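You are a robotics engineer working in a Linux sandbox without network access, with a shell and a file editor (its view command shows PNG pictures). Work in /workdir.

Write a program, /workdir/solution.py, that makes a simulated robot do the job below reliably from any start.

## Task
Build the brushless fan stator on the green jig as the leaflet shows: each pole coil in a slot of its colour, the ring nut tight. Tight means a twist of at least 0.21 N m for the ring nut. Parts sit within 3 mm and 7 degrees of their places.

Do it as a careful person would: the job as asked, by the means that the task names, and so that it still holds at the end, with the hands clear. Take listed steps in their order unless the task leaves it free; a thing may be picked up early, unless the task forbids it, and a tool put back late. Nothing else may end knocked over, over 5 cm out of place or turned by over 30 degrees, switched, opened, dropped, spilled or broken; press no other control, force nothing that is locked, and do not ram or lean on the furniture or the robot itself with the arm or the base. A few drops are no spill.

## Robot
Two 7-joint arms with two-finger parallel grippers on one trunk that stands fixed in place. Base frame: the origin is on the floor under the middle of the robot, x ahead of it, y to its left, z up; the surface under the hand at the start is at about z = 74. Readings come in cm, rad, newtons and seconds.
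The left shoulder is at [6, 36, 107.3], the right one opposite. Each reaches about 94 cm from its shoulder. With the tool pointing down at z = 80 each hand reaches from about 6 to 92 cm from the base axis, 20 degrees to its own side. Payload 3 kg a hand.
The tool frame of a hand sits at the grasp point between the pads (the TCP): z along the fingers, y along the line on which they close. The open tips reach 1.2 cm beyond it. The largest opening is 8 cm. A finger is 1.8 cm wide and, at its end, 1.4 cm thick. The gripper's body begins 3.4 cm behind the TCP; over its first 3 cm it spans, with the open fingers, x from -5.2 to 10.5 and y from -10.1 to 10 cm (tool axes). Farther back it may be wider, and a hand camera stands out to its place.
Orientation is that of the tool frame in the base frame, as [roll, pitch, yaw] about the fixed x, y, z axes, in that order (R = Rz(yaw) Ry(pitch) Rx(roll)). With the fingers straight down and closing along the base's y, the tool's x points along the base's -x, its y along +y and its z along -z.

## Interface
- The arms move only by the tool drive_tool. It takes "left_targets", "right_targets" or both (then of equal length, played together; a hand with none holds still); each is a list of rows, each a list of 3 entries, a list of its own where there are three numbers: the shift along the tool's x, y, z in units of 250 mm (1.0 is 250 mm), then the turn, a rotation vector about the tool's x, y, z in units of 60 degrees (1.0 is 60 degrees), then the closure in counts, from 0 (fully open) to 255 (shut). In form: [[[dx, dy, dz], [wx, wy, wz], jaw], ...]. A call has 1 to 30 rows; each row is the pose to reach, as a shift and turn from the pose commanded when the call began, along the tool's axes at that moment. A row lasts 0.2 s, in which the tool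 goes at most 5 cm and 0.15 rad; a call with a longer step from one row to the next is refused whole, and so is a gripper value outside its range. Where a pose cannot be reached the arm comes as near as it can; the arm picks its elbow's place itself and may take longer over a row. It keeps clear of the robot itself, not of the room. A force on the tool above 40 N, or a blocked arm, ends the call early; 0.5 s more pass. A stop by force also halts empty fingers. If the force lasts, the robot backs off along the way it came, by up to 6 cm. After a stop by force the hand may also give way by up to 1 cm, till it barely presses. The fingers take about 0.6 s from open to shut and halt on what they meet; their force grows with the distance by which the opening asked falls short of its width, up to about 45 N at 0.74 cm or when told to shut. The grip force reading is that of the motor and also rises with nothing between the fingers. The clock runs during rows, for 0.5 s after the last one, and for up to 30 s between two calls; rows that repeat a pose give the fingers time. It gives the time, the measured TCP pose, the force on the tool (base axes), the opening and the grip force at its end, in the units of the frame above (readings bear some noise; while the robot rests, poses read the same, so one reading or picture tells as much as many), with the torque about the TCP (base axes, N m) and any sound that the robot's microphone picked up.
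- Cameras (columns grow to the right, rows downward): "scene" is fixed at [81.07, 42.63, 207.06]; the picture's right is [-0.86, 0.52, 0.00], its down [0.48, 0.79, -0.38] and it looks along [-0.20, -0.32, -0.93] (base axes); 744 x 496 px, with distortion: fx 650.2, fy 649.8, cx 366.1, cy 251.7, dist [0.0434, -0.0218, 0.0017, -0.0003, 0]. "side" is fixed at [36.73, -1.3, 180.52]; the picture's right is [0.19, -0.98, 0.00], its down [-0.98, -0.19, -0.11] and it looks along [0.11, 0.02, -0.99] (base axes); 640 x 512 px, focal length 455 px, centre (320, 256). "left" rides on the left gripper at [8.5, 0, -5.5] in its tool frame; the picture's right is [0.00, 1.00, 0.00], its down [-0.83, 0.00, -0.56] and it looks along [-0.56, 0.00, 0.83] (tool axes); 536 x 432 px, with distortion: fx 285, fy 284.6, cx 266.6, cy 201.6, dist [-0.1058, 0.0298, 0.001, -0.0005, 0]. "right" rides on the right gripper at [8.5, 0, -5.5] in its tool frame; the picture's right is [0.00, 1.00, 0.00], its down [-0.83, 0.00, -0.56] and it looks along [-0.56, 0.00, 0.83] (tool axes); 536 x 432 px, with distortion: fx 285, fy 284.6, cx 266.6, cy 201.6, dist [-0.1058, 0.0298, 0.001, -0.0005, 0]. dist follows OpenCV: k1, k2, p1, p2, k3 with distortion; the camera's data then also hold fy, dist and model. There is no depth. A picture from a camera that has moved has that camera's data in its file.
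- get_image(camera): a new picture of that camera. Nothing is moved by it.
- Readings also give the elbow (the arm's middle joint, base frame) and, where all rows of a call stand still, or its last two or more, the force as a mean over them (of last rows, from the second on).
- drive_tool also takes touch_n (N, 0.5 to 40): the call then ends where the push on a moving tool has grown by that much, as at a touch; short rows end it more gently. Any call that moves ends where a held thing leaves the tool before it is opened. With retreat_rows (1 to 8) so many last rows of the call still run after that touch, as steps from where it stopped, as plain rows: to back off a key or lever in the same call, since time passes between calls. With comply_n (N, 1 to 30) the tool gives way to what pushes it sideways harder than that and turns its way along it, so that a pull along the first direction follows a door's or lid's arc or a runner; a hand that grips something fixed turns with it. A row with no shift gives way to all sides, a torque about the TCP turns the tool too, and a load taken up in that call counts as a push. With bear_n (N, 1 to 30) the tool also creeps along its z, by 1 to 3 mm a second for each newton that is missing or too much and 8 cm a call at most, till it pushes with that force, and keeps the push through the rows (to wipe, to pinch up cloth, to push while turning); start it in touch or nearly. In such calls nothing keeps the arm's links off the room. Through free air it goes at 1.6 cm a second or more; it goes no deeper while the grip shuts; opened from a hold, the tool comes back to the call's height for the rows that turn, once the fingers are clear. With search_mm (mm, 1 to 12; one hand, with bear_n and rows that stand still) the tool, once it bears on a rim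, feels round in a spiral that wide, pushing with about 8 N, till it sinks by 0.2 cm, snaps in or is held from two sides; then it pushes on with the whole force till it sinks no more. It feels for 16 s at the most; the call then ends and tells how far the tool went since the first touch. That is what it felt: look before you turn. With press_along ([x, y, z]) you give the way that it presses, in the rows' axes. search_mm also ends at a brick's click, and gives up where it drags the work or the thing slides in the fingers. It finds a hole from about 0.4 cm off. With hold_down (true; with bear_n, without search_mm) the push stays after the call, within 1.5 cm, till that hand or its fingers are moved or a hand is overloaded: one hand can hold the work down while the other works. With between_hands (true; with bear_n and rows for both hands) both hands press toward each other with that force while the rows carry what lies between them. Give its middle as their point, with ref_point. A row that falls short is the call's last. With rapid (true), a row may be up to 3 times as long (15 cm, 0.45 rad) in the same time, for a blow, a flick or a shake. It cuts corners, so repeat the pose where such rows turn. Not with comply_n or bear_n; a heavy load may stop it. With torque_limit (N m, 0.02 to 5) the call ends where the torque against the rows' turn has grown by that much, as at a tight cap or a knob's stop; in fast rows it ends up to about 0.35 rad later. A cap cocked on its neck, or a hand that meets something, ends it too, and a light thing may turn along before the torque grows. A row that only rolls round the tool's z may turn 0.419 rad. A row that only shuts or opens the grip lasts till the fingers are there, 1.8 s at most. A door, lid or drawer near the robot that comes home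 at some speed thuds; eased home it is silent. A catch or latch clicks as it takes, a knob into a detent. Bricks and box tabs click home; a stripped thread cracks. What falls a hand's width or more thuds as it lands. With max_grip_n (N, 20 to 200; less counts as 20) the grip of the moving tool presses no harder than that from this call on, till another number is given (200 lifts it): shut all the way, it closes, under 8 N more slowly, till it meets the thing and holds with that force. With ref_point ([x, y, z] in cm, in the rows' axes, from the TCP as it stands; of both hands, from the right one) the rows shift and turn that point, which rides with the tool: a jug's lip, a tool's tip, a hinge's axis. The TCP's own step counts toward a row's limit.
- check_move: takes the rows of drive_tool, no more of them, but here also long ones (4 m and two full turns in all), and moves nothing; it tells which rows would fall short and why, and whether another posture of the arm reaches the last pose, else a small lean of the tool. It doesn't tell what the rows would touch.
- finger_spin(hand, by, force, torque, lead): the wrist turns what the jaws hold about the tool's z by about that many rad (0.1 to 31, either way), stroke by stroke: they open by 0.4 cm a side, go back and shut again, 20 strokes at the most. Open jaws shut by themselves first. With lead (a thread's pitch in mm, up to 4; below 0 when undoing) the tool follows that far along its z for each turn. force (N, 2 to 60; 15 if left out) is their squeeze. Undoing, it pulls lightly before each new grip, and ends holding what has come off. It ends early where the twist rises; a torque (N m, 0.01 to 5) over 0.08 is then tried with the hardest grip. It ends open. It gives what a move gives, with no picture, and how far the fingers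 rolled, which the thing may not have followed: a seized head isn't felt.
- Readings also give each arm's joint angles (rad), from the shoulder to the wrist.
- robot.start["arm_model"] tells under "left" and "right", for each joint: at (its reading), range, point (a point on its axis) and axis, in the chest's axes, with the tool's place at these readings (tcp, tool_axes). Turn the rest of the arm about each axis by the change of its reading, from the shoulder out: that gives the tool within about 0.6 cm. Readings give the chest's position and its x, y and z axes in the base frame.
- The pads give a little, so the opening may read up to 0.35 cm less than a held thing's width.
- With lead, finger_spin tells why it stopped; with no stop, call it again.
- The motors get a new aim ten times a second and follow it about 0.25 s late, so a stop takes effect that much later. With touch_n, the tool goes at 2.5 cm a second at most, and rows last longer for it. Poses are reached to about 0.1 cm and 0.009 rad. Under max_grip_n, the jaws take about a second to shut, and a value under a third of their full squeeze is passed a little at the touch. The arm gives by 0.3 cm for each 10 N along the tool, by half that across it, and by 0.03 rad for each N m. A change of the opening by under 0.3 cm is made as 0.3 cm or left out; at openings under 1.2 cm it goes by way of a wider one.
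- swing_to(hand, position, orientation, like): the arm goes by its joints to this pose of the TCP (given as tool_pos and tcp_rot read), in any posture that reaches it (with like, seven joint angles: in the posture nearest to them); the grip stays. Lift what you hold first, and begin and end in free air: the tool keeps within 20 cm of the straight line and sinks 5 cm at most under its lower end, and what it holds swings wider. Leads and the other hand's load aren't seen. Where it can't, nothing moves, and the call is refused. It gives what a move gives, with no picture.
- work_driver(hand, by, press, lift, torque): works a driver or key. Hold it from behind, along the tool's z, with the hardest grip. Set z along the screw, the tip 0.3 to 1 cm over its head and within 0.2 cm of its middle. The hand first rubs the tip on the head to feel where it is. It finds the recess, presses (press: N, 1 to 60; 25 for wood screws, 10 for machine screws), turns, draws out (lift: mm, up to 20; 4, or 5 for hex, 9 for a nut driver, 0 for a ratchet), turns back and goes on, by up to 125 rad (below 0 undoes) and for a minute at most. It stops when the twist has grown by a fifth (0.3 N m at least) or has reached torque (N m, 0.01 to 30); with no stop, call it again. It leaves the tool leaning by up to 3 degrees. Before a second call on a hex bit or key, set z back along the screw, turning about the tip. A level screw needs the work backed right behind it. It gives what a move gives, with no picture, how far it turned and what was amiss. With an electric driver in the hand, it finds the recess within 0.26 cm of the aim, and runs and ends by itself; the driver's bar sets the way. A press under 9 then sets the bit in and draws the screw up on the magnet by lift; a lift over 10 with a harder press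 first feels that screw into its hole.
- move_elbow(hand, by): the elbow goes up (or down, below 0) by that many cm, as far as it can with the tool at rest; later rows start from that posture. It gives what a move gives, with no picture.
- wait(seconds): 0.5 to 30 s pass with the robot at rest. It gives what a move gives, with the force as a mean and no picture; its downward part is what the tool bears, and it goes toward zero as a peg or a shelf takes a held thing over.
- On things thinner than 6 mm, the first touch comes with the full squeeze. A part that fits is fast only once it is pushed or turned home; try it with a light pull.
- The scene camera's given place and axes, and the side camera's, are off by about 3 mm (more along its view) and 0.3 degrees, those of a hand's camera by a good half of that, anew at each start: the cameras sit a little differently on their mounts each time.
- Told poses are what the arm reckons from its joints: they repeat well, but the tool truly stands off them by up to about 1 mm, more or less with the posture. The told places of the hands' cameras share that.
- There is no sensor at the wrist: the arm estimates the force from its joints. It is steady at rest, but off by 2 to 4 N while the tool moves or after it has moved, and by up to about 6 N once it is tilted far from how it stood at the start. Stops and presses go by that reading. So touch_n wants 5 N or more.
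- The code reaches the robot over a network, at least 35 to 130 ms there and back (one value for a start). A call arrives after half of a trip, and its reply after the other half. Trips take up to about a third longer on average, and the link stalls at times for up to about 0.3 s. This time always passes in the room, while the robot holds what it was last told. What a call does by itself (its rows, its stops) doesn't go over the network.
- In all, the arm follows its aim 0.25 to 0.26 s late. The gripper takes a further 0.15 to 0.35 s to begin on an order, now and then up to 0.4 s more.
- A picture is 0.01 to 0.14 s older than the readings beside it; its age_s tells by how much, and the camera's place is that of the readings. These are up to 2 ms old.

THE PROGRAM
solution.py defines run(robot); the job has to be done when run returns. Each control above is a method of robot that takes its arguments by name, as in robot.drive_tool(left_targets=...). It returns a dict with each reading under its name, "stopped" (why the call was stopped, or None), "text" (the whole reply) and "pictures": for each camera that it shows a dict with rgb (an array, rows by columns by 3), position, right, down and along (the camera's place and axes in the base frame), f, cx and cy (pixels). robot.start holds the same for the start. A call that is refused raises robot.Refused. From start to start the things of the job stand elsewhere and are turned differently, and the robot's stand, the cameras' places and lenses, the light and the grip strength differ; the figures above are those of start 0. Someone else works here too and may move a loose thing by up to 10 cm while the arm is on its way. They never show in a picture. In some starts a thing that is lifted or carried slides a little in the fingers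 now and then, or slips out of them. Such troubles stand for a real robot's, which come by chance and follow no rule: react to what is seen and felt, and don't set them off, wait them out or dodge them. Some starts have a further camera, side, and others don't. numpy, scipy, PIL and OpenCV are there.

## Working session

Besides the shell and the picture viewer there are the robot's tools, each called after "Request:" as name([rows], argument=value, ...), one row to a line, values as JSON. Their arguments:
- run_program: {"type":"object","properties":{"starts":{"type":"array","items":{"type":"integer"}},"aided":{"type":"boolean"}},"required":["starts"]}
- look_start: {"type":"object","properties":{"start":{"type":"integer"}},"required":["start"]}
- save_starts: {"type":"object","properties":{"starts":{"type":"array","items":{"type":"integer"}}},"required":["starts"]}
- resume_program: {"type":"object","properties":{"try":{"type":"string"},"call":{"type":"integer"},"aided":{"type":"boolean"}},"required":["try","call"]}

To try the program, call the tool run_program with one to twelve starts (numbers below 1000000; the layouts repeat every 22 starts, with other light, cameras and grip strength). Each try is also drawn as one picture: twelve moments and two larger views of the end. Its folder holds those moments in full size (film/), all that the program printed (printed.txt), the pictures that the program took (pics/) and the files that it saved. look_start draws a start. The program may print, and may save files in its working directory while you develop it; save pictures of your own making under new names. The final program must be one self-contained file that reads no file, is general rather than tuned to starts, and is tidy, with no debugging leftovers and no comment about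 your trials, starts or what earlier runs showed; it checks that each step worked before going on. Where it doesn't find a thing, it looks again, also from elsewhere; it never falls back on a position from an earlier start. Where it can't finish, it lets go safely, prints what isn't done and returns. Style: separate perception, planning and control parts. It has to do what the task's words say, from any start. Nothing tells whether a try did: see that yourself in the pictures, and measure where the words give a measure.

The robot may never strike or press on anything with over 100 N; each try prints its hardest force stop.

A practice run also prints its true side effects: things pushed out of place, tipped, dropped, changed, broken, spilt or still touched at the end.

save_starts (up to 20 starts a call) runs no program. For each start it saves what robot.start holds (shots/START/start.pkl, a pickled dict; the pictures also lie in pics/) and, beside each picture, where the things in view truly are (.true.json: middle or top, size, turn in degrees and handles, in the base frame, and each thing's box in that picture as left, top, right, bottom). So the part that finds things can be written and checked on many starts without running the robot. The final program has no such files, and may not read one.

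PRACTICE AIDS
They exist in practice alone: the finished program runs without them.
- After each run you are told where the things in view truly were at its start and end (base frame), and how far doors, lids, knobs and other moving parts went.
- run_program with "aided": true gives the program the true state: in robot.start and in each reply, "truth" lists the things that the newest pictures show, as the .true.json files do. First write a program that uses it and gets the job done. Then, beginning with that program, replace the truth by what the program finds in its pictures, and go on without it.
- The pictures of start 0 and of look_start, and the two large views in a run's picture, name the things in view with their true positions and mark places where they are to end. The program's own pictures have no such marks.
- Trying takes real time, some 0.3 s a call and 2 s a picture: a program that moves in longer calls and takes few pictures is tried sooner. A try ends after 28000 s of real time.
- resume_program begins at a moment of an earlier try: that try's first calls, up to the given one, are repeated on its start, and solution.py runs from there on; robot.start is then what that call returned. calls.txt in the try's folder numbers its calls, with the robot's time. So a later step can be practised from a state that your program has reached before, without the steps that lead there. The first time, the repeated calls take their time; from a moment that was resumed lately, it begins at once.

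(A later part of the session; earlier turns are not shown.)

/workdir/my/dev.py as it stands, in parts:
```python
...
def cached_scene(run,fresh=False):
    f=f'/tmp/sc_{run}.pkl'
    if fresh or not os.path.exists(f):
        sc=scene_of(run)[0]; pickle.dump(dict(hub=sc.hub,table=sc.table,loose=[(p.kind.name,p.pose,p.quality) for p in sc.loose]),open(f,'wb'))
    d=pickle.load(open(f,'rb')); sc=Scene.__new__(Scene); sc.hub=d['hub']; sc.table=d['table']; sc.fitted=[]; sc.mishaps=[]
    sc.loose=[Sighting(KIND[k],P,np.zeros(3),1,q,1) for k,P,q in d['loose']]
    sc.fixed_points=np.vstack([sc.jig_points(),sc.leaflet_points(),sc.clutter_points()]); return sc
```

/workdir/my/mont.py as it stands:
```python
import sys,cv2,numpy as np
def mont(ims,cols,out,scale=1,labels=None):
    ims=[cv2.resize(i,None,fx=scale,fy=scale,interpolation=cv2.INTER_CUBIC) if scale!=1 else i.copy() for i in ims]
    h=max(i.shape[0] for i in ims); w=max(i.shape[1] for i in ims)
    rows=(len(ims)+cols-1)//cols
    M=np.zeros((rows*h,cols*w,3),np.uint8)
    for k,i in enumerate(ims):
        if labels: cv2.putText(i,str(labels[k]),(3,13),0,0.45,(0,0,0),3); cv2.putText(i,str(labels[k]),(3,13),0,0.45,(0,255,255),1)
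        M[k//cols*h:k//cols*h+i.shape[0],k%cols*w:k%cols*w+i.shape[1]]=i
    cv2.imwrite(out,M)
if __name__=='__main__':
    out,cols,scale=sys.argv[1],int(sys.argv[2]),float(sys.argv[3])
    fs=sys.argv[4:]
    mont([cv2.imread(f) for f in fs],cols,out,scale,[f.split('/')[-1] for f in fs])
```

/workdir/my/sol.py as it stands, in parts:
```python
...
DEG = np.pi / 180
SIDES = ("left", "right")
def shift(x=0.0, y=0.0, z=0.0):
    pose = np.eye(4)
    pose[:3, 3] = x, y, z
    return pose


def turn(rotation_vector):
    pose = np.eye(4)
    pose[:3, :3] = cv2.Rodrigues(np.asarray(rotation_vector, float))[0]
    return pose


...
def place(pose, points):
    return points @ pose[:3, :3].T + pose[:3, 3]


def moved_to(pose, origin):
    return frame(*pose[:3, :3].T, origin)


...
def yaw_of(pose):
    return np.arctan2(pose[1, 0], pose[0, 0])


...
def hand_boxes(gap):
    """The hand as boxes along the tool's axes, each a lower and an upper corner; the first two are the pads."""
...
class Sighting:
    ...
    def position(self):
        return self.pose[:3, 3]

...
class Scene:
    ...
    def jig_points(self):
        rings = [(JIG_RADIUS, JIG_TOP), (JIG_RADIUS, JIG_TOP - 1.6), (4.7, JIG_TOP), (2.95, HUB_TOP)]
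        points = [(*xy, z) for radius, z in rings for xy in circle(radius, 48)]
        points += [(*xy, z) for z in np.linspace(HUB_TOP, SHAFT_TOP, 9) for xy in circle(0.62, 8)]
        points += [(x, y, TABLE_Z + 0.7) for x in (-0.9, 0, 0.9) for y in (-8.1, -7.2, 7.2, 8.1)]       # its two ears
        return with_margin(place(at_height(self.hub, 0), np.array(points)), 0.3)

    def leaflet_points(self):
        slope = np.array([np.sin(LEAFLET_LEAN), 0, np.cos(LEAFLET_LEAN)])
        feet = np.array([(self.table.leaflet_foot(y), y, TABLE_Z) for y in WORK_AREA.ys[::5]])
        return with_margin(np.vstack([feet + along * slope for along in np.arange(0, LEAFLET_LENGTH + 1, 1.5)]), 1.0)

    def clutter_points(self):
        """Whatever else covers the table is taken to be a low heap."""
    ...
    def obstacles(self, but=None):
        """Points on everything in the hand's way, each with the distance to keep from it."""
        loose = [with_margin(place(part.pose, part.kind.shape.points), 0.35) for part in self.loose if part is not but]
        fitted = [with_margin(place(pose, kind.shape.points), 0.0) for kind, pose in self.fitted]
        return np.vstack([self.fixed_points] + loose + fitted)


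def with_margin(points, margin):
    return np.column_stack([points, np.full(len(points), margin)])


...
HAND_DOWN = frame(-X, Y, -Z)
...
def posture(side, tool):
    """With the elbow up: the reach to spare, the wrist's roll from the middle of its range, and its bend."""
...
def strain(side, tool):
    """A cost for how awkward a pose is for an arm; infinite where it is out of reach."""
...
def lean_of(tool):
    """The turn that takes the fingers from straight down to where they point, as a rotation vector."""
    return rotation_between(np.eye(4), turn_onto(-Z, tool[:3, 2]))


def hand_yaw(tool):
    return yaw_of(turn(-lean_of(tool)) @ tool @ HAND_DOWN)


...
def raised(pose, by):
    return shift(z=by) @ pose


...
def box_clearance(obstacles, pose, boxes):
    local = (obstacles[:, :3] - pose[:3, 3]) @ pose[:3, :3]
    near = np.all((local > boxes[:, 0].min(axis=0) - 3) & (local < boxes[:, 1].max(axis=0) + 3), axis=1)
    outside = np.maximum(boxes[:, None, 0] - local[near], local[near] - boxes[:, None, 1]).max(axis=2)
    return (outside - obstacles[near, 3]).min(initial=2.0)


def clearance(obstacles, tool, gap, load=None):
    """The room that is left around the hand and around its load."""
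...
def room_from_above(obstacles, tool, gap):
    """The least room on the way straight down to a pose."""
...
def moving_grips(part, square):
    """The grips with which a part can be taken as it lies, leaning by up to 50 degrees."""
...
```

```bash
cd /workdir/my; cat src/40_scene.py log.py dev.py t9.py t8.py rep.py ed.py build.py
```

```text
WORK_AREA = Grid((30, -66), (122, 58))
SURE_QUALITY = 0.56


class Scene:
    """What is known of the table: the hub, the things to keep clear of, the loose parts and the fitted ones."""

    def __init__(self, views, hub):
        self.hub = hub
        self.fitted = []        # kind and pose
        self.mishaps = []       # side and tool pose
        self.survey(views)

    def survey(self, views):
        self.table = TableMap(views, WORK_AREA)
        self.loose = weed(sighting for view in views for sighting in self.search(view, WORK_AREA, rests=1))
        self.fixed_points = np.vstack([self.jig_points(), self.leaflet_points(), self.clutter_points()])

    def search(self, view, grid, rests, kinds=KINDS):
        """The parts that a picture shows on the table, each lying in one of its first so many ways."""
        found, solids = [], self.jig_solids() + self.fitted_solids()
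        for kind in kinds:
            for xy in likely_spots(view, kind, grid):
                spot = np.array([[*xy, TABLE_Z + kind.signature_height]])
                if self.table.could_hold(xy, kind.radius) and not hidden(solids, spot, view.eye):
                    found.append(examine(view, kind, xy, kind.rests[:rests]))
        return [sighting for sighting in found if sighting.credible]

    def revise(self, view, xy, radius, wanted):
        """Takes in what a new picture shows around a spot. The wanted kind may have fallen over."""
        def in_sight(part):
            return (np.abs(part.position[:2] - xy).max() < radius - 2
                    and unhidden.shows(place(part.pose, part.kind.shape.corners)).all())

        unhidden = view.past(self.jig_solids() + self.fitted_solids())
        grid = Grid(xy - radius, xy + radius)
        others = [kind for kind in KINDS if kind is not wanted]
        fresh = weed(self.search(view, grid, None, [wanted]) + self.search(view, grid, 1, others))
        self.loose = fresh + [old for old in self.loose if not in_sight(old) and all(
            distance_between(old.pose, new.pose) > 2.5 for new in fresh)]
        return [sighting for sighting in fresh if sighting.kind is wanted]

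    def missing(self, kind):
        return LEAFLET_ORDER.count(kind) - sum(fitted is kind for fitted, _ in self.fitted)

    def candidates(self, kind):
        """The best sightings of a kind, no more of them than are still to be fitted."""
        return sorted((part for part in self.loose if part.kind is kind), key=self.doubt)[:self.missing(kind)]

    def doubt(self, part):
        """Below zero for a sure sighting. Far from the jig lie the things of other jobs, which may look alike."""
        return SURE_QUALITY - part.quality + 0.01 * max(0, distance_between(part.pose, self.hub) - 35)

    def accounts_for(self, kind):
        return sum(self.doubt(part) < 0 for part in self.candidates(kind)) == self.missing(kind)

    def forget(self, part):
        self.loose = [other for other in self.loose if other is not part]

    def jig_solids(self):
        steps = [(JIG_RADIUS, JIG_TOP), (2.95, HUB_TOP), (0.75, SHAFT_TOP)]
        return [Prism("any", circle(radius, 16), TABLE_Z, top, at_height(self.hub, 0)) for radius, top in steps]

    def fitted_solids(self):
        return [block(*kind.shape.bounds, pose) for kind, pose in self.fitted if kind.is_coil]

    def jig_points(self):
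        rings = [(JIG_RADIUS, JIG_TOP), (JIG_RADIUS, JIG_TOP - 1.6), (4.7, JIG_TOP), (2.95, HUB_TOP)]
        points = [(*xy, z) for radius, z in rings for xy in circle(radius, 48)]
        points += [(*xy, z) for z in np.linspace(HUB_TOP, SHAFT_TOP, 9) for xy in circle(0.62, 8)]
        points += [(x, y, TABLE_Z + 0.7) for x in (-0.9, 0, 0.9) for y in (-8.1, -7.2, 7.2, 8.1)]       # its two ears
        return with_margin(place(at_height(self.hub, 0), np.array(points)), 0.3)

    def leaflet_points(self):
        slope = np.array([np.sin(LEAFLET_LEAN), 0, np.cos(LEAFLET_LEAN)])
        feet = np.array([(self.table.leaflet_foot(y), y, TABLE_Z) for y in WORK_AREA.ys[::5]])
        return with_margin(np.vstack([feet + along * slope for along in np.arange(0, LEAFLET_LENGTH + 1, 1.5)]), 1.0)

    def clutter_points(self):
        """Whatever else covers the table is taken to be a low heap."""
        xy = WORK_AREA.xy[::4, ::4]
        covered = (self.table.bare[::4, ::4] == 0) & (xy[..., 0] < self.table.leaflet_foot(xy[..., 1]) - 1)
        known = [(self.hub[:2, 3], 10.5)] + [(part.position[:2], part.kind.radius + 3) for part in self.loose]
        for middle, radius in known:
            covered &= np.linalg.norm(xy - middle, axis=-1) > radius
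        height = np.minimum(0.5 + ndimage.distance_transform_edt(covered), 4.2)
        return with_margin(np.dstack([xy, TABLE_Z + height])[covered], 0.0)

    def obstacles(self, but=None):
        """Points on everything in the hand's way, each with the distance to keep from it."""
        loose = [with_margin(place(part.pose, part.kind.shape.points), 0.35) for part in self.loose if part is not but]
        fitted = [with_margin(place(pose, kind.shape.points), 0.0) for kind, pose in self.fitted]
        return np.vstack([self.fixed_points] + loose + fitted)


def with_margin(points, margin):
    return np.column_stack([points, np.full(len(points), margin)])

_run = run
SKIP_NUT = True
def run(robot):
    import json, time, sys, traceback
    out = open("log.txt", "w"); pics = open("pics.jsonl", "w"); state = dict(t=0, n=0, truth=[], call=0)
    def say(*a):
        out.write(f"{state['t']:.0f} c{state['call']} " + " ".join(str(x) for x in a) + "\n"); out.flush()
    def P(p):
        if p is None: return "None"
        e = Rotation.from_matrix(p[:3, :3]).as_euler("xyz", degrees=True)
        return "(%.2f %.2f %.2f|%.0f %.0f %.0f)" % (*p[:3, 3], *e)
    def H(p):
        return "(%.2f %.2f %.2f|tip %.1f)" % (*p[:3, 3], np.degrees(np.arctan2(p[0, 2], -p[2, 2])))
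    def true_near(pos, name=None):
        c = [t for t in state["truth"] if "centre" in t and (name is None or t["name"].replace(" pole", "") == name)]
        if not c: return ""
        t = min(c, key=lambda t: np.linalg.norm(np.array(t["centre"]) - pos))
        return f"TRUE {t['centre']} y{t.get('yaw')} t{t.get('tilt')}"
    class Spy:
        def __getattr__(self, name):
            f = getattr(robot, name)
            if name in ("start", "Refused"): return f
            def call(**k):
                r = f(**k); state["call"] += 1; state["t"] = r.get("t", state["t"])
                if name == "get_image":
                    state["n"] += 1; state["truth"] = r.get("truth", [])
                    a = B[0].arms[k["camera"]]
                    pics.write(json.dumps(dict(n=state["n"], call=state["call"], side=a.side, gap=a.gap, mount=a.mount_error.tolist(), by=[sys._getframe(i).f_code.co_name for i in (2, 3, 4)],
                        load=B[0].load and [B[0].load.kind.name, B[0].load.pose.tolist()], truth=[t for t in state["truth"] if "centre" in t])) + "\n"); pics.flush()
                elif r.get("stopped") and "force on the tool changed" not in r["stopped"]: say("STOP", r["stopped"][:90])
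                return r
            return call
    B = []
    def wrap(owner, name, after):
        get = (lambda: owner[name]) if isinstance(owner, dict) else (lambda: getattr(owner, name))
        f = get()
        def g(*a, **k):
            t = time.process_time(); r = f(*a, **k); after(r, time.process_time() - t, *a, **k); return r
        owner.__setitem__(name, g) if isinstance(owner, dict) else setattr(owner, name, g)
    G = globals()
    wrap(Builder, "__init__", lambda r, t, s, *a: B.append(s))
    wrap(Builder, "get_bearings", lambda r, t, s: say("bearings", {k: P(v) for k, v in s.hubs.items()}, [a.mount_error.round(2).tolist() for a in s.arms.values()], "|".join(f"{p.kind.name} {p.quality:.2f} {p.position[:2].round(0)}" for p in s.scene.loose), f"cpu {t:.0f}"))
    wrap(Builder, "choose", lambda r, t, s, k: say("CHOOSE", k.name, P(r[0].pose), r[1].side, "final" if r[1].final else "stage", "pick", P(r[0].pose @ r[1].grip.pose), "w%.1f" % r[1].grip.width, "goal", P(r[1].goal), f"cpu {t:.0f}"))
    wrap(Scene, "revise", lambda r, t, s, v, xy, rad, k: say(f" revise pic{state['n']}", [f"{P(p.pose)} q{p.quality:.2f} {true_near(p.position, k.name)}" for p in r], f"cpu {t:.0f}"))
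    wrap(Builder, "grasp", lambda r, t, s, *a: say(" grasp gap", s.arm.gap, H(s.load.pose)))
    wrap(G, "measure_hold", lambda r, t, v, k, e: say(f" hold pic{state['n']}", H(r), "q%.2f" % judge(v, k, v.tool @ r).quality, P(v.tool @ r), true_near((v.tool @ r)[:3, 3], k.name), f"cpu {t:.0f}"))
    wrap(G, "measure_hub", lambda r, t, v, h: B[0].load and say(" hub", None if r is None else (r[:3, 3] - h[:3, 3]).round(2)))
    wrap(Arm, "feel", lambda r, t, s, target, **k: say(" feel", r, (s.pose[:3, 3] - target[:3, 3]).round(2), "z%.2f" % s.pose[2, 3], "F", s.force))
    wrap(Arm, "spin", lambda r, t, s, *a, **k: say(" spin", P(s.pose), " ".join(l for l in r["text"].split("\n") if not l.startswith(("left_", "right_", "chest")) or l.startswith(s.side + "_torque"))))
    wrap(Builder, "confirm", lambda r, t, s, k, seat, *a: say(f" DONE pic{state['n']}", k.name, "q%.2f" % r.quality, (r.position - seat[:3, 3]).round(2), "%.0fdeg" % np.degrees(angle_between(nearest_alike(k, r.pose, seat), seat)), true_near(seat[:3, 3], k.name)))
    if SKIP_NUT: Builder.tighten = lambda *a: None
    import builtins
    G["print"] = lambda *a: (say("PRINT", *a), builtins.print(*a))
    try: _run(Spy())
    except Exception: say(traceback.format_exc()); raise
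    say("END")
import sys,json,glob,pickle,time,os
sys.path.insert(0,'/workdir/my')
import numpy as np, cv2
np.set_printoptions(precision=3,suppress=True,linewidth=200)
from sol import *
KIND={k.name:k for k in KINDS}
import sol
from mont import mont
def picture(p):
    d=json.load(open(p.replace('.png','.json'))); d['rgb']=cv2.imread(p)[...,::-1].copy(); return d
def rest(x,y,z,yaw): return shift(x,y,z)@turn(Z*yaw*DEG)
def overlay(view,items,size=400,pad=1.25,gamma=0.7):
    uv=view.project(place(items[0][1],items[0][0].corners)); c=(uv.max(0)+uv.min(0))/2; h=max((uv.max(0)-uv.min(0)).max()/2*pad,12)
    s=size/(2*h); M=np.array([[s,0,size/2-s*c[0]],[0,s,size/2-s*c[1]]])
    im=cv2.warpAffine((255*np.clip(view.rgb[...,::-1]*.55,0,1)**gamma).astype(np.uint8),M,(size,size),flags=cv2.INTER_CUBIC)
    for (shape,pose),col in zip(items,[(0,255,0),(255,255,0),(255,0,255)]):
        pts,_=view.edges_of(shape,pose)
        for q in view.project(pts): cv2.circle(im,tuple(np.round((M[:,:2]@q+M[:,2])*8).astype(int).tolist()),8,col,-1,cv2.LINE_AA,3)
    return im
def targets(view,shape,pose,grey=1.0,width=1.0):
    points,normals=view.edges_of(shape,pose); pixels=view.project(points); local=place(inverse(pose),points)
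    lev=sample(view.level,pixels[:,None]); offsets=np.linspace(-2.5,2.5,21)*width
    for _ in range(5):
        c=view.steepness(pixels[:,None]+offsets[:,None]*normals[:,None],normals[:,None],grey)/lev
        pull=c**2*np.exp(-.5*(offsets/width)**2)+1e-9; pixels=pixels+normals*(pull@offsets/pull.sum(1))[:,None]
    w=pull.max(1)/(pull.max(1)+.04**2)
    return local,normals,pixels,w
def kind_of(name): return name.replace(' pole','')
def truths(p):
    return [(kind_of(t['name']),rest(*t['centre'],t['yaw'])) for t in json.load(open(p.replace('.png','.true.json')))['things'] if kind_of(t['name']) in KIND]
def scatter(sets,xr,yr,xs,ys,size=700):
    im=np.full((size,size,3),255,np.uint8)
    f=lambda x,y:(int((x-xr[0])/(xr[1]-xr[0])*size),int((yr[1]-y)/(yr[1]-yr[0])*size))
    for x in np.arange(np.ceil(xr[0]/xs)*xs,xr[1],xs): cv2.line(im,f(x,yr[0]),f(x,yr[1]),(220,220,220)); cv2.putText(im,f'{x:.3g}',(f(x,0)[0],size-3),0,.4,(0,0,0))
    for y in np.arange(np.ceil(yr[0]/ys)*ys,yr[1],ys): cv2.line(im,f(xr[0],y),f(xr[1],y),(220,220,220)); cv2.putText(im,f'{y:.3g}',(2,f(0,y)[1]),0,.4,(0,0,0))
    for x,y,c in sets:
        for a,b in zip(x,y): cv2.circle(im,f(a,b),1,c,-1)
    return im

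def run_pics(run): return [f for f in sorted(glob.glob(f'/workdir/runs/{run}/pics/*.png'),key=lambda f:int(os.path.basename(f).split('_')[0])) if not os.path.basename(f).startswith('000_')]
def side_of(f): return 'left' if 'left' in os.path.basename(f) else 'right'
def layout(s):
    L=pickle.load(open('/workdir/my/layouts.pkl','rb'))[s%22]
    return [(kind_of(t['name']),rest(*t['centre'],t['yaw'])) for t in L.values() if kind_of(t['name']) in KIND or t['name']=='stator hub']
def plain_views(run):
    tc={}; out=[]
    for f in run_pics(run):
        p=picture(f); s=side_of(f)
        if s not in tc: tc[s]=table_colour(p)
        out.append(View(p,8,np.zeros(3),tc[s]))
    return out

def load_run(run):
    """n -> (View, meta)"""
    fs=run_pics(run); meta=[json.loads(l) for l in open(f'/workdir/runs/{run}/pics.jsonl')]; tc={}; out={}
    class L(dict):
        def __missing__(s,n):
            m=meta[n-1]; sd=m['side']
            if sd not in tc: tc[sd]=table_colour(picture(fs[[q['side'] for q in meta].index(sd)]))
            s[n]=View(picture(fs[n-1]),m['gap'],np.array(m['mount']),tc[sd]); return s[n]
    return L(),{m['n']:m for m in meta}
def true_pose(m,name,near):
    c=[t for t in m['truth'] if kind_of(t['name'])==name]
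    if not c: return None
    t=min(c,key=lambda t:np.linalg.norm(np.array(t['centre'])-near)); return rest(*t['centre'],t['yaw'])
def scene_of(run):
    V,M=load_run(run); vs=[V[n] for n in range(1,5)]; sc=Scene(vs,find_hub(vs,WORK_AREA)); return sc,V,M
def draw_scene(sc,k=1):
    im=cv2.resize(cv2.cvtColor(sc.table.bare*200,cv2.COLOR_GRAY2BGR),None,fx=k,fy=k)
    f=lambda p:(int((p[1]+66)*4*k),int((p[0]-30)*4*k))
    for y,x in zip(WORK_AREA.ys,sc.table.foot_x): cv2.circle(im,f((x,y)),1,(0,0,255))
    for p in sc.clutter_points(): cv2.circle(im,f(p),0,(255,120,0))
    for p in sc.loose: cv2.circle(im,f(p.position),int(8*k),(0,255,0) if sc.doubt(p)<0 else (0,160,255))
    return im[::-1,::-1].copy()
def cached_scene(run,fresh=False):
    f=f'/tmp/sc_{run}.pkl'
    if fresh or not os.path.exists(f):
        sc=scene_of(run)[0]; pickle.dump(dict(hub=sc.hub,table=sc.table,loose=[(p.kind.name,p.pose,p.quality) for p in sc.loose]),open(f,'wb'))
    d=pickle.load(open(f,'rb')); sc=Scene.__new__(Scene); sc.hub=d['hub']; sc.table=d['table']; sc.fitted=[]; sc.mishaps=[]
    sc.loose=[Sighting(KIND[k],P,np.zeros(3),1,q,1) for k,P,q in d['loose']]
    sc.fixed_points=np.vstack([sc.jig_points(),sc.leaflet_points(),sc.clutter_points()]); return sc
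from dev import *
for run,xy in (('011_start17',(89.4,6.3)),('011_start5',(85.5,.7))):
    sc=cached_scene(run); p=min(sc.loose,key=lambda p:np.linalg.norm(p.position[:2]-xy)); print(run,p.position,yaw_of(p.pose)/DEG, sc.table.leaflet_foot(np.arange(-4,12,2.)))
    ob=sc.obstacles(but=p)
    for sq in (True,False):
        R=[]
        for g in moving_grips(p,sq):
            pick=p.pose@g.pose
            for s in SIDES:
                if np.isfinite(strain(s,pick)): R.append((round(room_from_above(ob,pick,g.width+1.4),2),s,round(hand_yaw(pick)/DEG),(lean_of(pick)/DEG).round().tolist(),round(g.width,1),round(pick[2,3],1),round(posture(s,pick)[0],1)))
        print(sq,len(R),*sorted(R,reverse=True)[:4],sep='\n  ')
    m=plan_move(sc,p,SIDES); print(m and (m.side,m.goal[:3,3]))
from dev import *

# plan all layouts with true poses and a made-up leaflet
class FakeTable:
    def __init__(s,hub):
        s.hub=hub; s.bare=np.ones(WORK_AREA.xy.shape[:2],np.uint8); r=WORK_AREA.xy-hub[:2,3]
        s.bare[(r[...,0]<-40)|((r[...,0]<-8)&(r[...,0]>-35)&(r[...,1]>32))|(np.linalg.norm(r-(11,-37.5),axis=-1)<6.5)|(np.linalg.norm(r-(-3.8,-45.5),axis=-1)<8)]=0
    def leaflet_foot(s,y):
        d=y-s.hub[1,3]; return s.hub[0,3]+np.where((d>-20)&(d<22)|(d<-44),18.2,np.where(d>44,1,50))
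def fake_scene(n):
    L=layout(n); hubs=[P for k,P in L if k=='stator hub'] or [rest(65.7,-7,80,90)]
    sc=Scene.__new__(Scene); sc.hub=rest(*hubs[0][:2,3],79.6,90); sc.fitted=[]; sc.mishaps=[]; sc.table=FakeTable(sc.hub)
    sc.loose=[Sighting(KIND[k],P,np.zeros(3),1,1,1) for k,P in L if k in KIND]
    sc.fixed_points=np.vstack([sc.jig_points(),sc.leaflet_points(),sc.clutter_points()]); return sc
if __name__=='__main__':
  for n in map(int,sys.argv[1:]) if sys.argv[1:] else range(22):
    sc=fake_scene(n); out=[]; sides=list(SIDES); t=time.time()
    for k in LEAFLET_ORDER:
        c=[p for p in sc.loose if p.kind is k]
        if not c: out.append('?'); continue
        p=c[0]; o=''
        for _ in range(3):
            m=plan_move(sc,p,sides)
            if m is None: o+=f'NONE{p.position[:2]}{yaw_of(p.pose)/DEG:.0f}'; sc.forget(p); break
            sides=[m.side]+[s for s in SIDES if s!=m.side]
            lean=np.linalg.norm(lean_of(p.pose@m.grip.pose))/DEG
            o+=m.side[0].upper()+(f'{lean:.0f}' if lean>1 else '')+('' if m.grip.width==k.width else "x" if m.grip.square else "q")
            hover=raised(m.goal@m.grip.pose,5.2 if k.is_coil else 86.4+.7-k.seat_z) if m.final else raised(m.goal@m.grip.pose,2)
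            if route(m.side,p.pose@m.grip.pose,hover,sc.obstacles(but=p),m.grip.width,Load(k,inverse(m.grip.pose),0)) is None: o+='NOROUTE'
            if m.final: sc.forget(p); sc.fitted.append((k,m.goal)); break
            p.pose=m.goal; o+='>'
        out.append(o)
    print(n,' '.join(out),round(time.time()-t,1))
import sys,re,glob,numpy as np
# short report of runs: the unusual lines only
for run in sys.argv[1:]:
  for f in sorted(glob.glob(f'/workdir/runs/{run}*/log.txt'),key=lambda f:int(re.findall(r'start(\d+)',f)[0])):
    L=open(f).read().split('\n'); print('==',f.split('/')[-2],L[-2][:40]); exp=None; holds=[]; done=[]; plan=[]; rev=[]; feels=[]
    for i,l in enumerate(L):
        if 'CHOOSE' in l: plan.append(l.split()[3][0]+('L' if ' left ' in l else 'R')+('>' if 'stage' in l else ''))
        if ' grasp gap' in l: exp=np.array(re.findall(r'\((\S+) \S+ (\S+)\|tip (\S+)\)',l)[0],float)
        if ' hold pic' in l:
            h=np.array(re.findall(r'\((\S+) \S+ (\S+)\|tip (\S+)\)',l)[0],float); d=h-exp; big=abs(d[0])>.22 or abs(d[1])>.2 or abs(d[2])>3.5
            holds.append('%.0f,%.0f'%(d[0]*100,d[1]*100))
            if big: print('  SLID',l[:150],'exp',exp)
        if 'DONE' in l:
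            done.append(re.findall(r' q(\S+)',l)[0][1:]); d=np.array(re.findall(r'\[([^\]]*)\]',l)[0].split(),float)
            if np.abs(d).max()>.27 or int(re.findall(r'(\d+)deg',l)[0])>4: print('  ',l[:150])
        if ' revise' in l: rev+= [q[1:] for q in re.findall(r' q(\S+)',l)]
        if 'PRINT' in l and 'is built' not in l or 'Traceback' in l or 'Error' in l or 'File ' in l: print('  ',l[:170])
        if ' spin' in l and '-s' in sys.argv: print('  ',l[:260])
        if ' hub None' in l: print('  ',l)
    print('  plan',' '.join(plan)); print('  holds',' '.join(holds)); print('  seen',' '.join(rev),'seated',' '.join(done))
def sub(name,*pairs):
    import glob
    p=glob.glob(f'/workdir/my/src/{name}*.py')[0] if name[0].isdigit() else '/workdir/my/'+name
    s=open(p).read()
    for a,b in zip(pairs[::2],pairs[1::2]):
        assert s.count(a)==1,(name,s.count(a),a[:80])
        s=s.replace(a,b)
    open(p,'w').write(s)
def between(name,start,end,new):
    import glob
    p=glob.glob(f'/workdir/my/src/{name}*.py')[0]; s=open(p).read()
    assert s.count(start)==1,(name,s.count(start),start)
    i=s.index(start); j=s.index(end,i+len(start)) if end else len(s)
    open(p,'w').write(s[:i]+new+s[j:])
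import glob,sys
src=''.join(open(f).read() for f in sorted(glob.glob('/workdir/my/src/[0-9]*.py'))).rstrip()+'\n'
open('/workdir/my/sol.py','w').write(src)
if len(sys.argv)>1:
    for tail in sys.argv[2:]: src+='\n\n'+open(tail).read()
    open('/workdir/solution.py','w').write(src)
```

```bash
cd /workdir/my; python3 build.py run; cat > t12.py <<'EOF'
from dev import *
names=['pad','pad','f1','f1','f2','f2','body1','body2','body3','back','stalk','cam','wrist','wrist2']
def why(sc,p,tool,gap):
    groups=dict(jig=sc.jig_points(),leaf=sc.leaflet_points(),clut=sc.clutter_points())
    for i,q in enumerate(sc.loose):
        if q is not p: groups[q.kind.name+str(q.position[:2].round(0))]=with_margin(place(q.pose,q.kind.shape.points),0.35)
    out=[]
    B=hand_boxes(gap)
    for g,ob in groups.items():
        for h in (0,0.8,1.6,2.5,3.5,5,7,10):
            for b,n in zip(B,names):
                c=box_clearance(ob,raised(tool,h),b[None])
                if c<0.2: out.append((round(c,2),g,n,h))
    lowest=tool[2,3]+np.minimum(B[:,0]*tool[2,:3],B[:,1]*tool[2,:3]).sum(axis=1)
    return sorted(out)[:3], round(lowest.min()-74,2), names[lowest.argmin()]
if __name__=='__main__':
  for run,xy in (('011_start17',(89.4,6.3)),('011_start5',(85.5,.7))):
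    sc=cached_scene(run); p=min(sc.loose,key=lambda p:np.linalg.norm(p.position[:2]-xy)); print(run,p.position,yaw_of(p.pose)/DEG, sc.hub[:3,3])
    print([(q.kind.name,q.position[:2].round(0).tolist()) for q in sc.loose])
    ob=sc.obstacles(but=p)
    for sq in (True,False):
        R=[]
        for g in moving_grips(p,sq):
            pick=p.pose@g.pose
            for s in SIDES:
                if np.isfinite(strain(s,pick)): R.append((round(room_from_above(ob,pick,g.width+1.4),2),s,round(hand_yaw(pick)/DEG),(lean_of(pick)/DEG).round().tolist(),round(g.width,1),round(pick[2,3],1),round(posture(s,pick)[0],1),why(sc,p,pick,g.width+1.4)))
        print(sq,len(R),*sorted(R,reverse=True)[:8],sep='\n  ')
EOF
python3 t12.py; ls /workdir/runs/011_start5 /workdir/runs/011_start17
```

```text
011_start17 [89.494  6.257 75.49 ] -94.71223449802636 [ 65.594 -17.175  79.6  ]
[('driver board', [65.0, -38.0]), ('red coil', [55.0, -25.0]), ('yellow coil', [72.0, 11.0]), ('red coil', [53.0, 10.0]), ('yellow coil', [46.0, -6.0]), ('blue coil', [65.0, 1.0]), ('blue coil', [89.0, 6.0]), ('clamp disc', [58.0, -49.0]), ('clamp disc', [88.0, -65.0]), ('clamp disc', [86.0, 37.0]), ('ring nut', [53.0, -12.0]), ('nylon spacer', [66.0, -28.0])]
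True
  0
False
  1
  (np.float64(-0.94), 'left', 180, [-0.0, -40.0, 0.0], np.float64(4.0), np.float64(76.4), np.float64(0.6), ([(np.float64(-0.94), 'leaf', 'body1', 0), (np.float64(-0.85), 'leaf', 'body2', 0), (np.float64(-0.84), 'leaf', 'body1', 0.8)], np.float64(0.95), 'pad'))
011_start5 [85.475  0.525 75.49 ] -157.73522711550174 [75.599 -2.072 79.6  ]
[('driver board', [80.0, -24.0]), ('red coil', [68.0, -13.0]), ('yellow coil', [71.0, 21.0]), ('yellow coil', [85.0, 24.0]), ('red coil', [85.0, 1.0]), ('blue coil', [61.0, 6.0]), ('blue coil', [55.0, 15.0]), ('clamp disc', [53.0, -23.0]), ('red coil', [87.0, -63.0]), ('clamp disc', [97.0, -52.0]), ('clamp disc', [110.0, -50.0]), ('ring nut', [70.0, -29.0]), ('nylon spacer', [72.0, 8.0])]
True
  2
  (np.float64(-0.9), 'left', 112, [-46.0, -19.0, 0.0], 4.0, np.float64(76.3), np.float64(0.7), ([(np.float64(-0.9), 'jig', 'body2', 0), (np.float64(-0.73), 'jig', 'pad', 0.8), (np.float64(-0.71), 'jig', 'pad', 0)], np.float64(0.83), 'pad'))
  (np.float64(-1.16), 'left', 112, [-46.0, -19.0, 0.0], 4.0, np.float64(76.1), np.float64(0.5), ([(np.float64(-1.16), 'jig', 'body2', 0), (np.float64(-0.76), 'jig', 'body2', 0.8), (np.float64(-0.73), 'jig', 'pad', 0)], np.float64(0.61), 'pad'))
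False
  81
  (np.float64(-0.9), 'left', 165, [-8.0, -29.0, 0.0], np.float64(4.4), np.float64(76.6), np.float64(1.4), ([(np.float64(-0.9), 'jig', 'wrist', 0), (np.float64(-0.73), 'jig', 'wrist2', 0), (np.float64(-0.44), 'jig', 'back', 0)], np.float64(1.08), 'pad'))
  (np.float64(-0.98), 'left', 150, [-12.0, -22.0, 0.0], np.float64(4.5), np.float64(76.6), np.float64(0.6), ([(np.float64(-0.98), 'jig', 'body3', 0), (np.float64(-0.74), 'jig', 'body3', 0.8), (np.float64(-0.54), 'jig', 'f1', 0)], np.float64(1.16), 'pad'))
  (np.float64(-0.98), 'left', -30, [-12.0, -22.0, 0.0], np.float64(4.5), np.float64(76.6), np.float64(0.6), ([(np.float64(-0.98), 'jig', 'body3', 0), (np.float64(-0.74), 'jig', 'body3', 0.8), (np.float64(-0.54), 'jig', 'f1', 0)], np.float64(1.16), 'pad'))
  (np.float64(-1.12), 'left', -15, [-8.0, -29.0, 0.0], np.float64(4.4), np.float64(76.6), np.float64(1.4), ([(np.float64(-1.12), 'jig', 'cam', 0), (np.float64(-0.92), 'jig', 'cam', 0.8), (np.float64(-0.9), 'jig', 'wrist', 0)], np.float64(1.08), 'pad'))
  (np.float64(-1.13), 'left', 165, [-8.0, -29.0, 0.0], np.float64(4.4), np.float64(76.3), np.float64(1.2), ([(np.float64(-1.13), 'jig', 'wrist', 0), (np.float64(-0.99), 'jig', 'wrist2', 0), (np.float64(-0.75), 'jig', 'wrist', 0.8)], np.float64(0.78), 'pad'))
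  (np.float64(-1.19), 'right', 45, [21.0, -21.0, 0.0], np.float64(4.2), np.float64(76.6), np.float64(0.9), ([(np.float64(-1.19), 'jig', 'cam', 0), (np.float64(-0.97), 'jig', 'cam', 0.8), (np.float64(-0.89), 'jig', 'wrist', 0)], np.float64(1.08), 'pad'))
  (np.float64(-1.19), 'right', 45, [21.0, -21.0, 0.0], np.float64(4.2), np.float64(76.3), np.float64(0.7), ([(np.float64(-1.19), 'jig', 'cam', 0), (np.float64(-1.08), 'jig', 'wrist', 0), (np.float64(-0.97), 'jig', 'cam', 0.8)], np.float64(0.78), 'pad'))
  (np.float64(-1.2), 'left', 165, [-8.0, -29.0, 0.0], np.float64(4.4), np.float64(76.0), np.float64(0.9), ([(np.float64(-1.2), 'jig', 'wrist2', 0), (np.float64(-1.13), 'jig', 'wrist', 0), (np.float64(-0.91), 'jig', 'wrist', 0.8)], np.float64(0.48), 'pad'))
/workdir/runs/011_start17:
calls.txt
film
film.png
log.txt
pics
pics.jsonl
printed.txt
solution.py

/workdir/runs/011_start5:
calls.txt
film
film.png
log.txt
pics
pics.jsonl
printed.txt
solution.py
```

View /workdir/runs/011_start5/film.png

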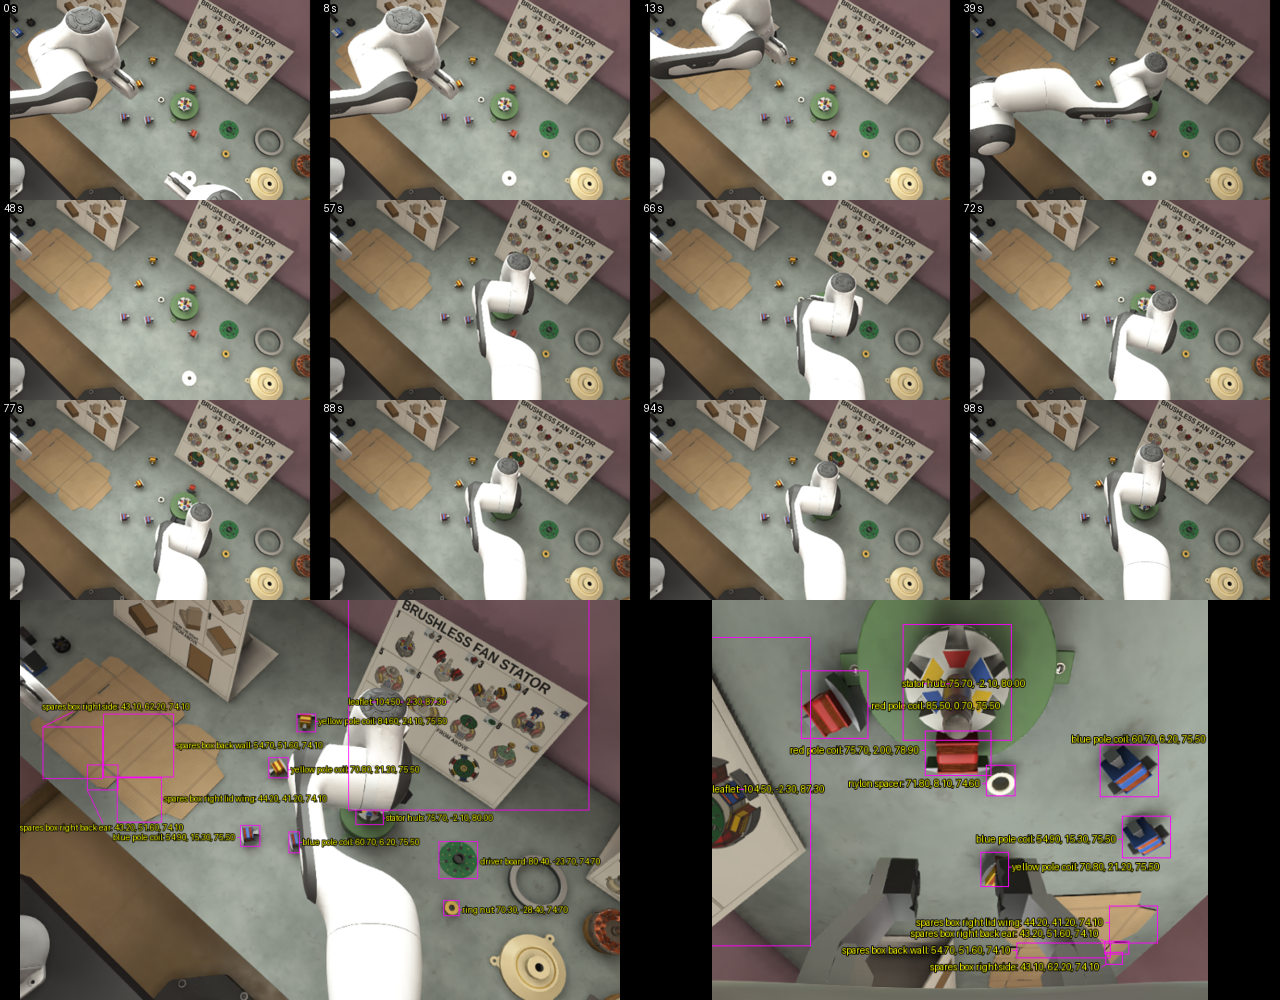

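View /workdir/runs/011_start17/film.png

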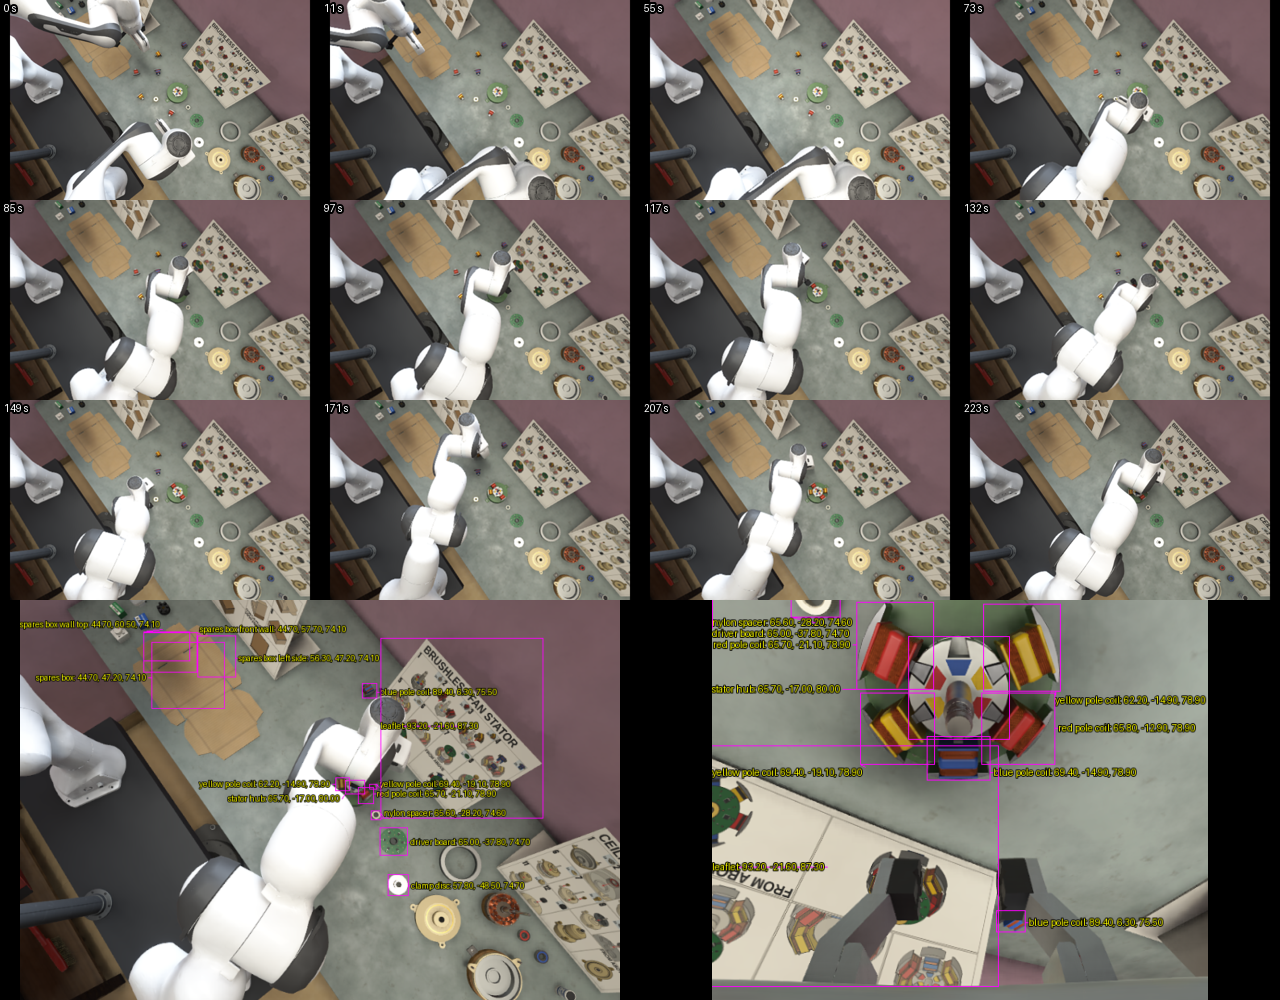

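```bash
cd /workdir/my; cat > t13.py <<'EOF'
from dev import *
from t12 import why
for run,xy in (('011_start17',(89.4,6.3)),('011_start5',(85.5,.7))):
    sc=cached_scene(run); p=min(sc.loose,key=lambda p:np.linalg.norm(p.position[:2]-xy)); print(run,p.position,yaw_of(p.pose)/DEG, sc.hub[:3,3])
    ob=sc.obstacles(but=p); ob=ob[np.abs(ob[:,:2]-p.position[:2]).max(1)<30]
    R=[]; t=time.time()
    for yaw in np.arange(0,360,10):
      for roll in (0,-8,8,-16,16,-24,24):
        for pitch in range(-60,61,4):
          for short in (0.9,1.3,1.7):
            T=turn(Z*yaw*DEG)@turn(X*roll*DEG)@turn(Y*pitch*DEG)@HAND_DOWN
            pts=(place(p.pose,p.kind.shape.corners)-p.position)@T[:3,1]
            w=pts.max()-pts.min(); T=moved_to(T,place(p.pose,0.3*X)-short*T[:3,2]); T=T@shift(y=(pts.max()+pts.min())/2-(T[:3,3]-p.position)@T[:3,1])
            for s in SIDES:
                sp=posture(s,T)[0]
                if sp<3 and np.isfinite(strain(s,T)):
                    r=clearance(ob,T,w+1.0)
                    if r>-.3: R.append((round(float(room_from_above(ob,T,w+1.0)),2),s,int(yaw),roll,pitch,short,round(float(w),1),round(float(sp),1),T))
    print(len(R),time.time()-t)
    for roll in (0,8,16,24):
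        print('roll',roll)
        for r in sorted([r for r in R if abs(r[3])==roll],key=lambda r:-r[0])[:5]: print('  ',r[:-1],why(sc,p,r[-1],r[6]+1)[0][:1])
EOF
python3 t13.py
```

```text
011_start17 [89.494  6.257 75.49 ] -94.71223449802636 [ 65.594 -17.175  79.6  ]
15 10.50190281867981
roll 0
   (1.08, 'left', 150, 0, 36, 1.7, 4.4, 0.8) []
   (1.08, 'left', 330, 0, -36, 1.7, 4.4, 0.8) []
   (0.78, 'left', 130, 0, 44, 1.7, 4.5, 0.7) []
   (0.14, 'left', 130, 0, 48, 1.3, 4.5, 0.7) [(np.float64(0.14), 'leaf', 'wrist', 0)]
   (0.14, 'left', 130, 0, 48, 1.7, 4.5, 0.9) [(np.float64(0.14), 'leaf', 'wrist', 0)]
roll 8
   (0.81, 'left', 160, 8, 36, 1.3, 4.4, 0.6) []
   (0.7, 'left', 330, 8, -32, 1.7, 4.5, 0.5) []
   (0.24, 'left', 170, 8, 32, 1.7, 4.2, 0.6) []
   (0.24, 'left', 350, -8, -32, 1.7, 4.2, 0.6) []
   (0.22, 'left', 150, -8, 32, 1.7, 4.5, 0.5) []
roll 16
   (0.57, 'left', 330, 16, -32, 1.7, 4.6, 0.6) []
   (-0.15, 'left', 160, -16, 36, 1.7, 4.4, 0.7) [(np.float64(-0.15), 'leaf', 'cam', 2.5)]
roll 24
011_start5 [85.475  0.525 75.49 ] -157.73522711550174 [75.599 -2.072 79.6  ]
14 10.202478170394897
roll 0
   (-0.19, 'left', 160, 0, 24, 1.7, 4.4, 0.6) [(np.float64(-0.19), 'jig', 'f1', 0)]
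roll 8
   (0.1, 'left', 160, 8, 24, 1.7, 4.6, 0.7) [(np.float64(0.1), 'jig', 'pad', 0)]
   (0.07, 'left', 160, 8, 24, 1.3, 4.6, 0.5) [(np.float64(0.07), 'jig', 'f1', 0)]
   (-0.18, 'left', 170, 8, 24, 1.3, 4.6, 0.6) [(np.float64(-0.18), 'jig', 'back', 0)]
   (-0.18, 'left', 170, 8, 24, 1.7, 4.6, 0.9) [(np.float64(-0.18), 'jig', 'back', 0)]
   (-0.21, 'left', 340, -8, -24, 1.7, 4.6, 0.7) [(np.float64(-0.21), 'jig', 'cam', 0)]
roll 16
   (0.35, 'left', 160, 16, 24, 1.7, 4.7, 0.7) []
   (0.25, 'left', 170, 16, 24, 1.7, 4.7, 1.2) []
   (0.17, 'left', 160, 16, 28, 1.7, 4.7, 1.5) [(np.float64(0.17), 'jig', 'body3', 0)]
   (0.03, 'left', 170, 16, 28, 1.7, 4.7, 1.9) [(np.float64(0.03), 'jig', 'back', 0.8)]
   (-0.06, 'left', 340, -16, -24, 1.7, 4.7, 0.7) [(np.float64(-0.06), 'jig', 'cam', 0)]
roll 24
```

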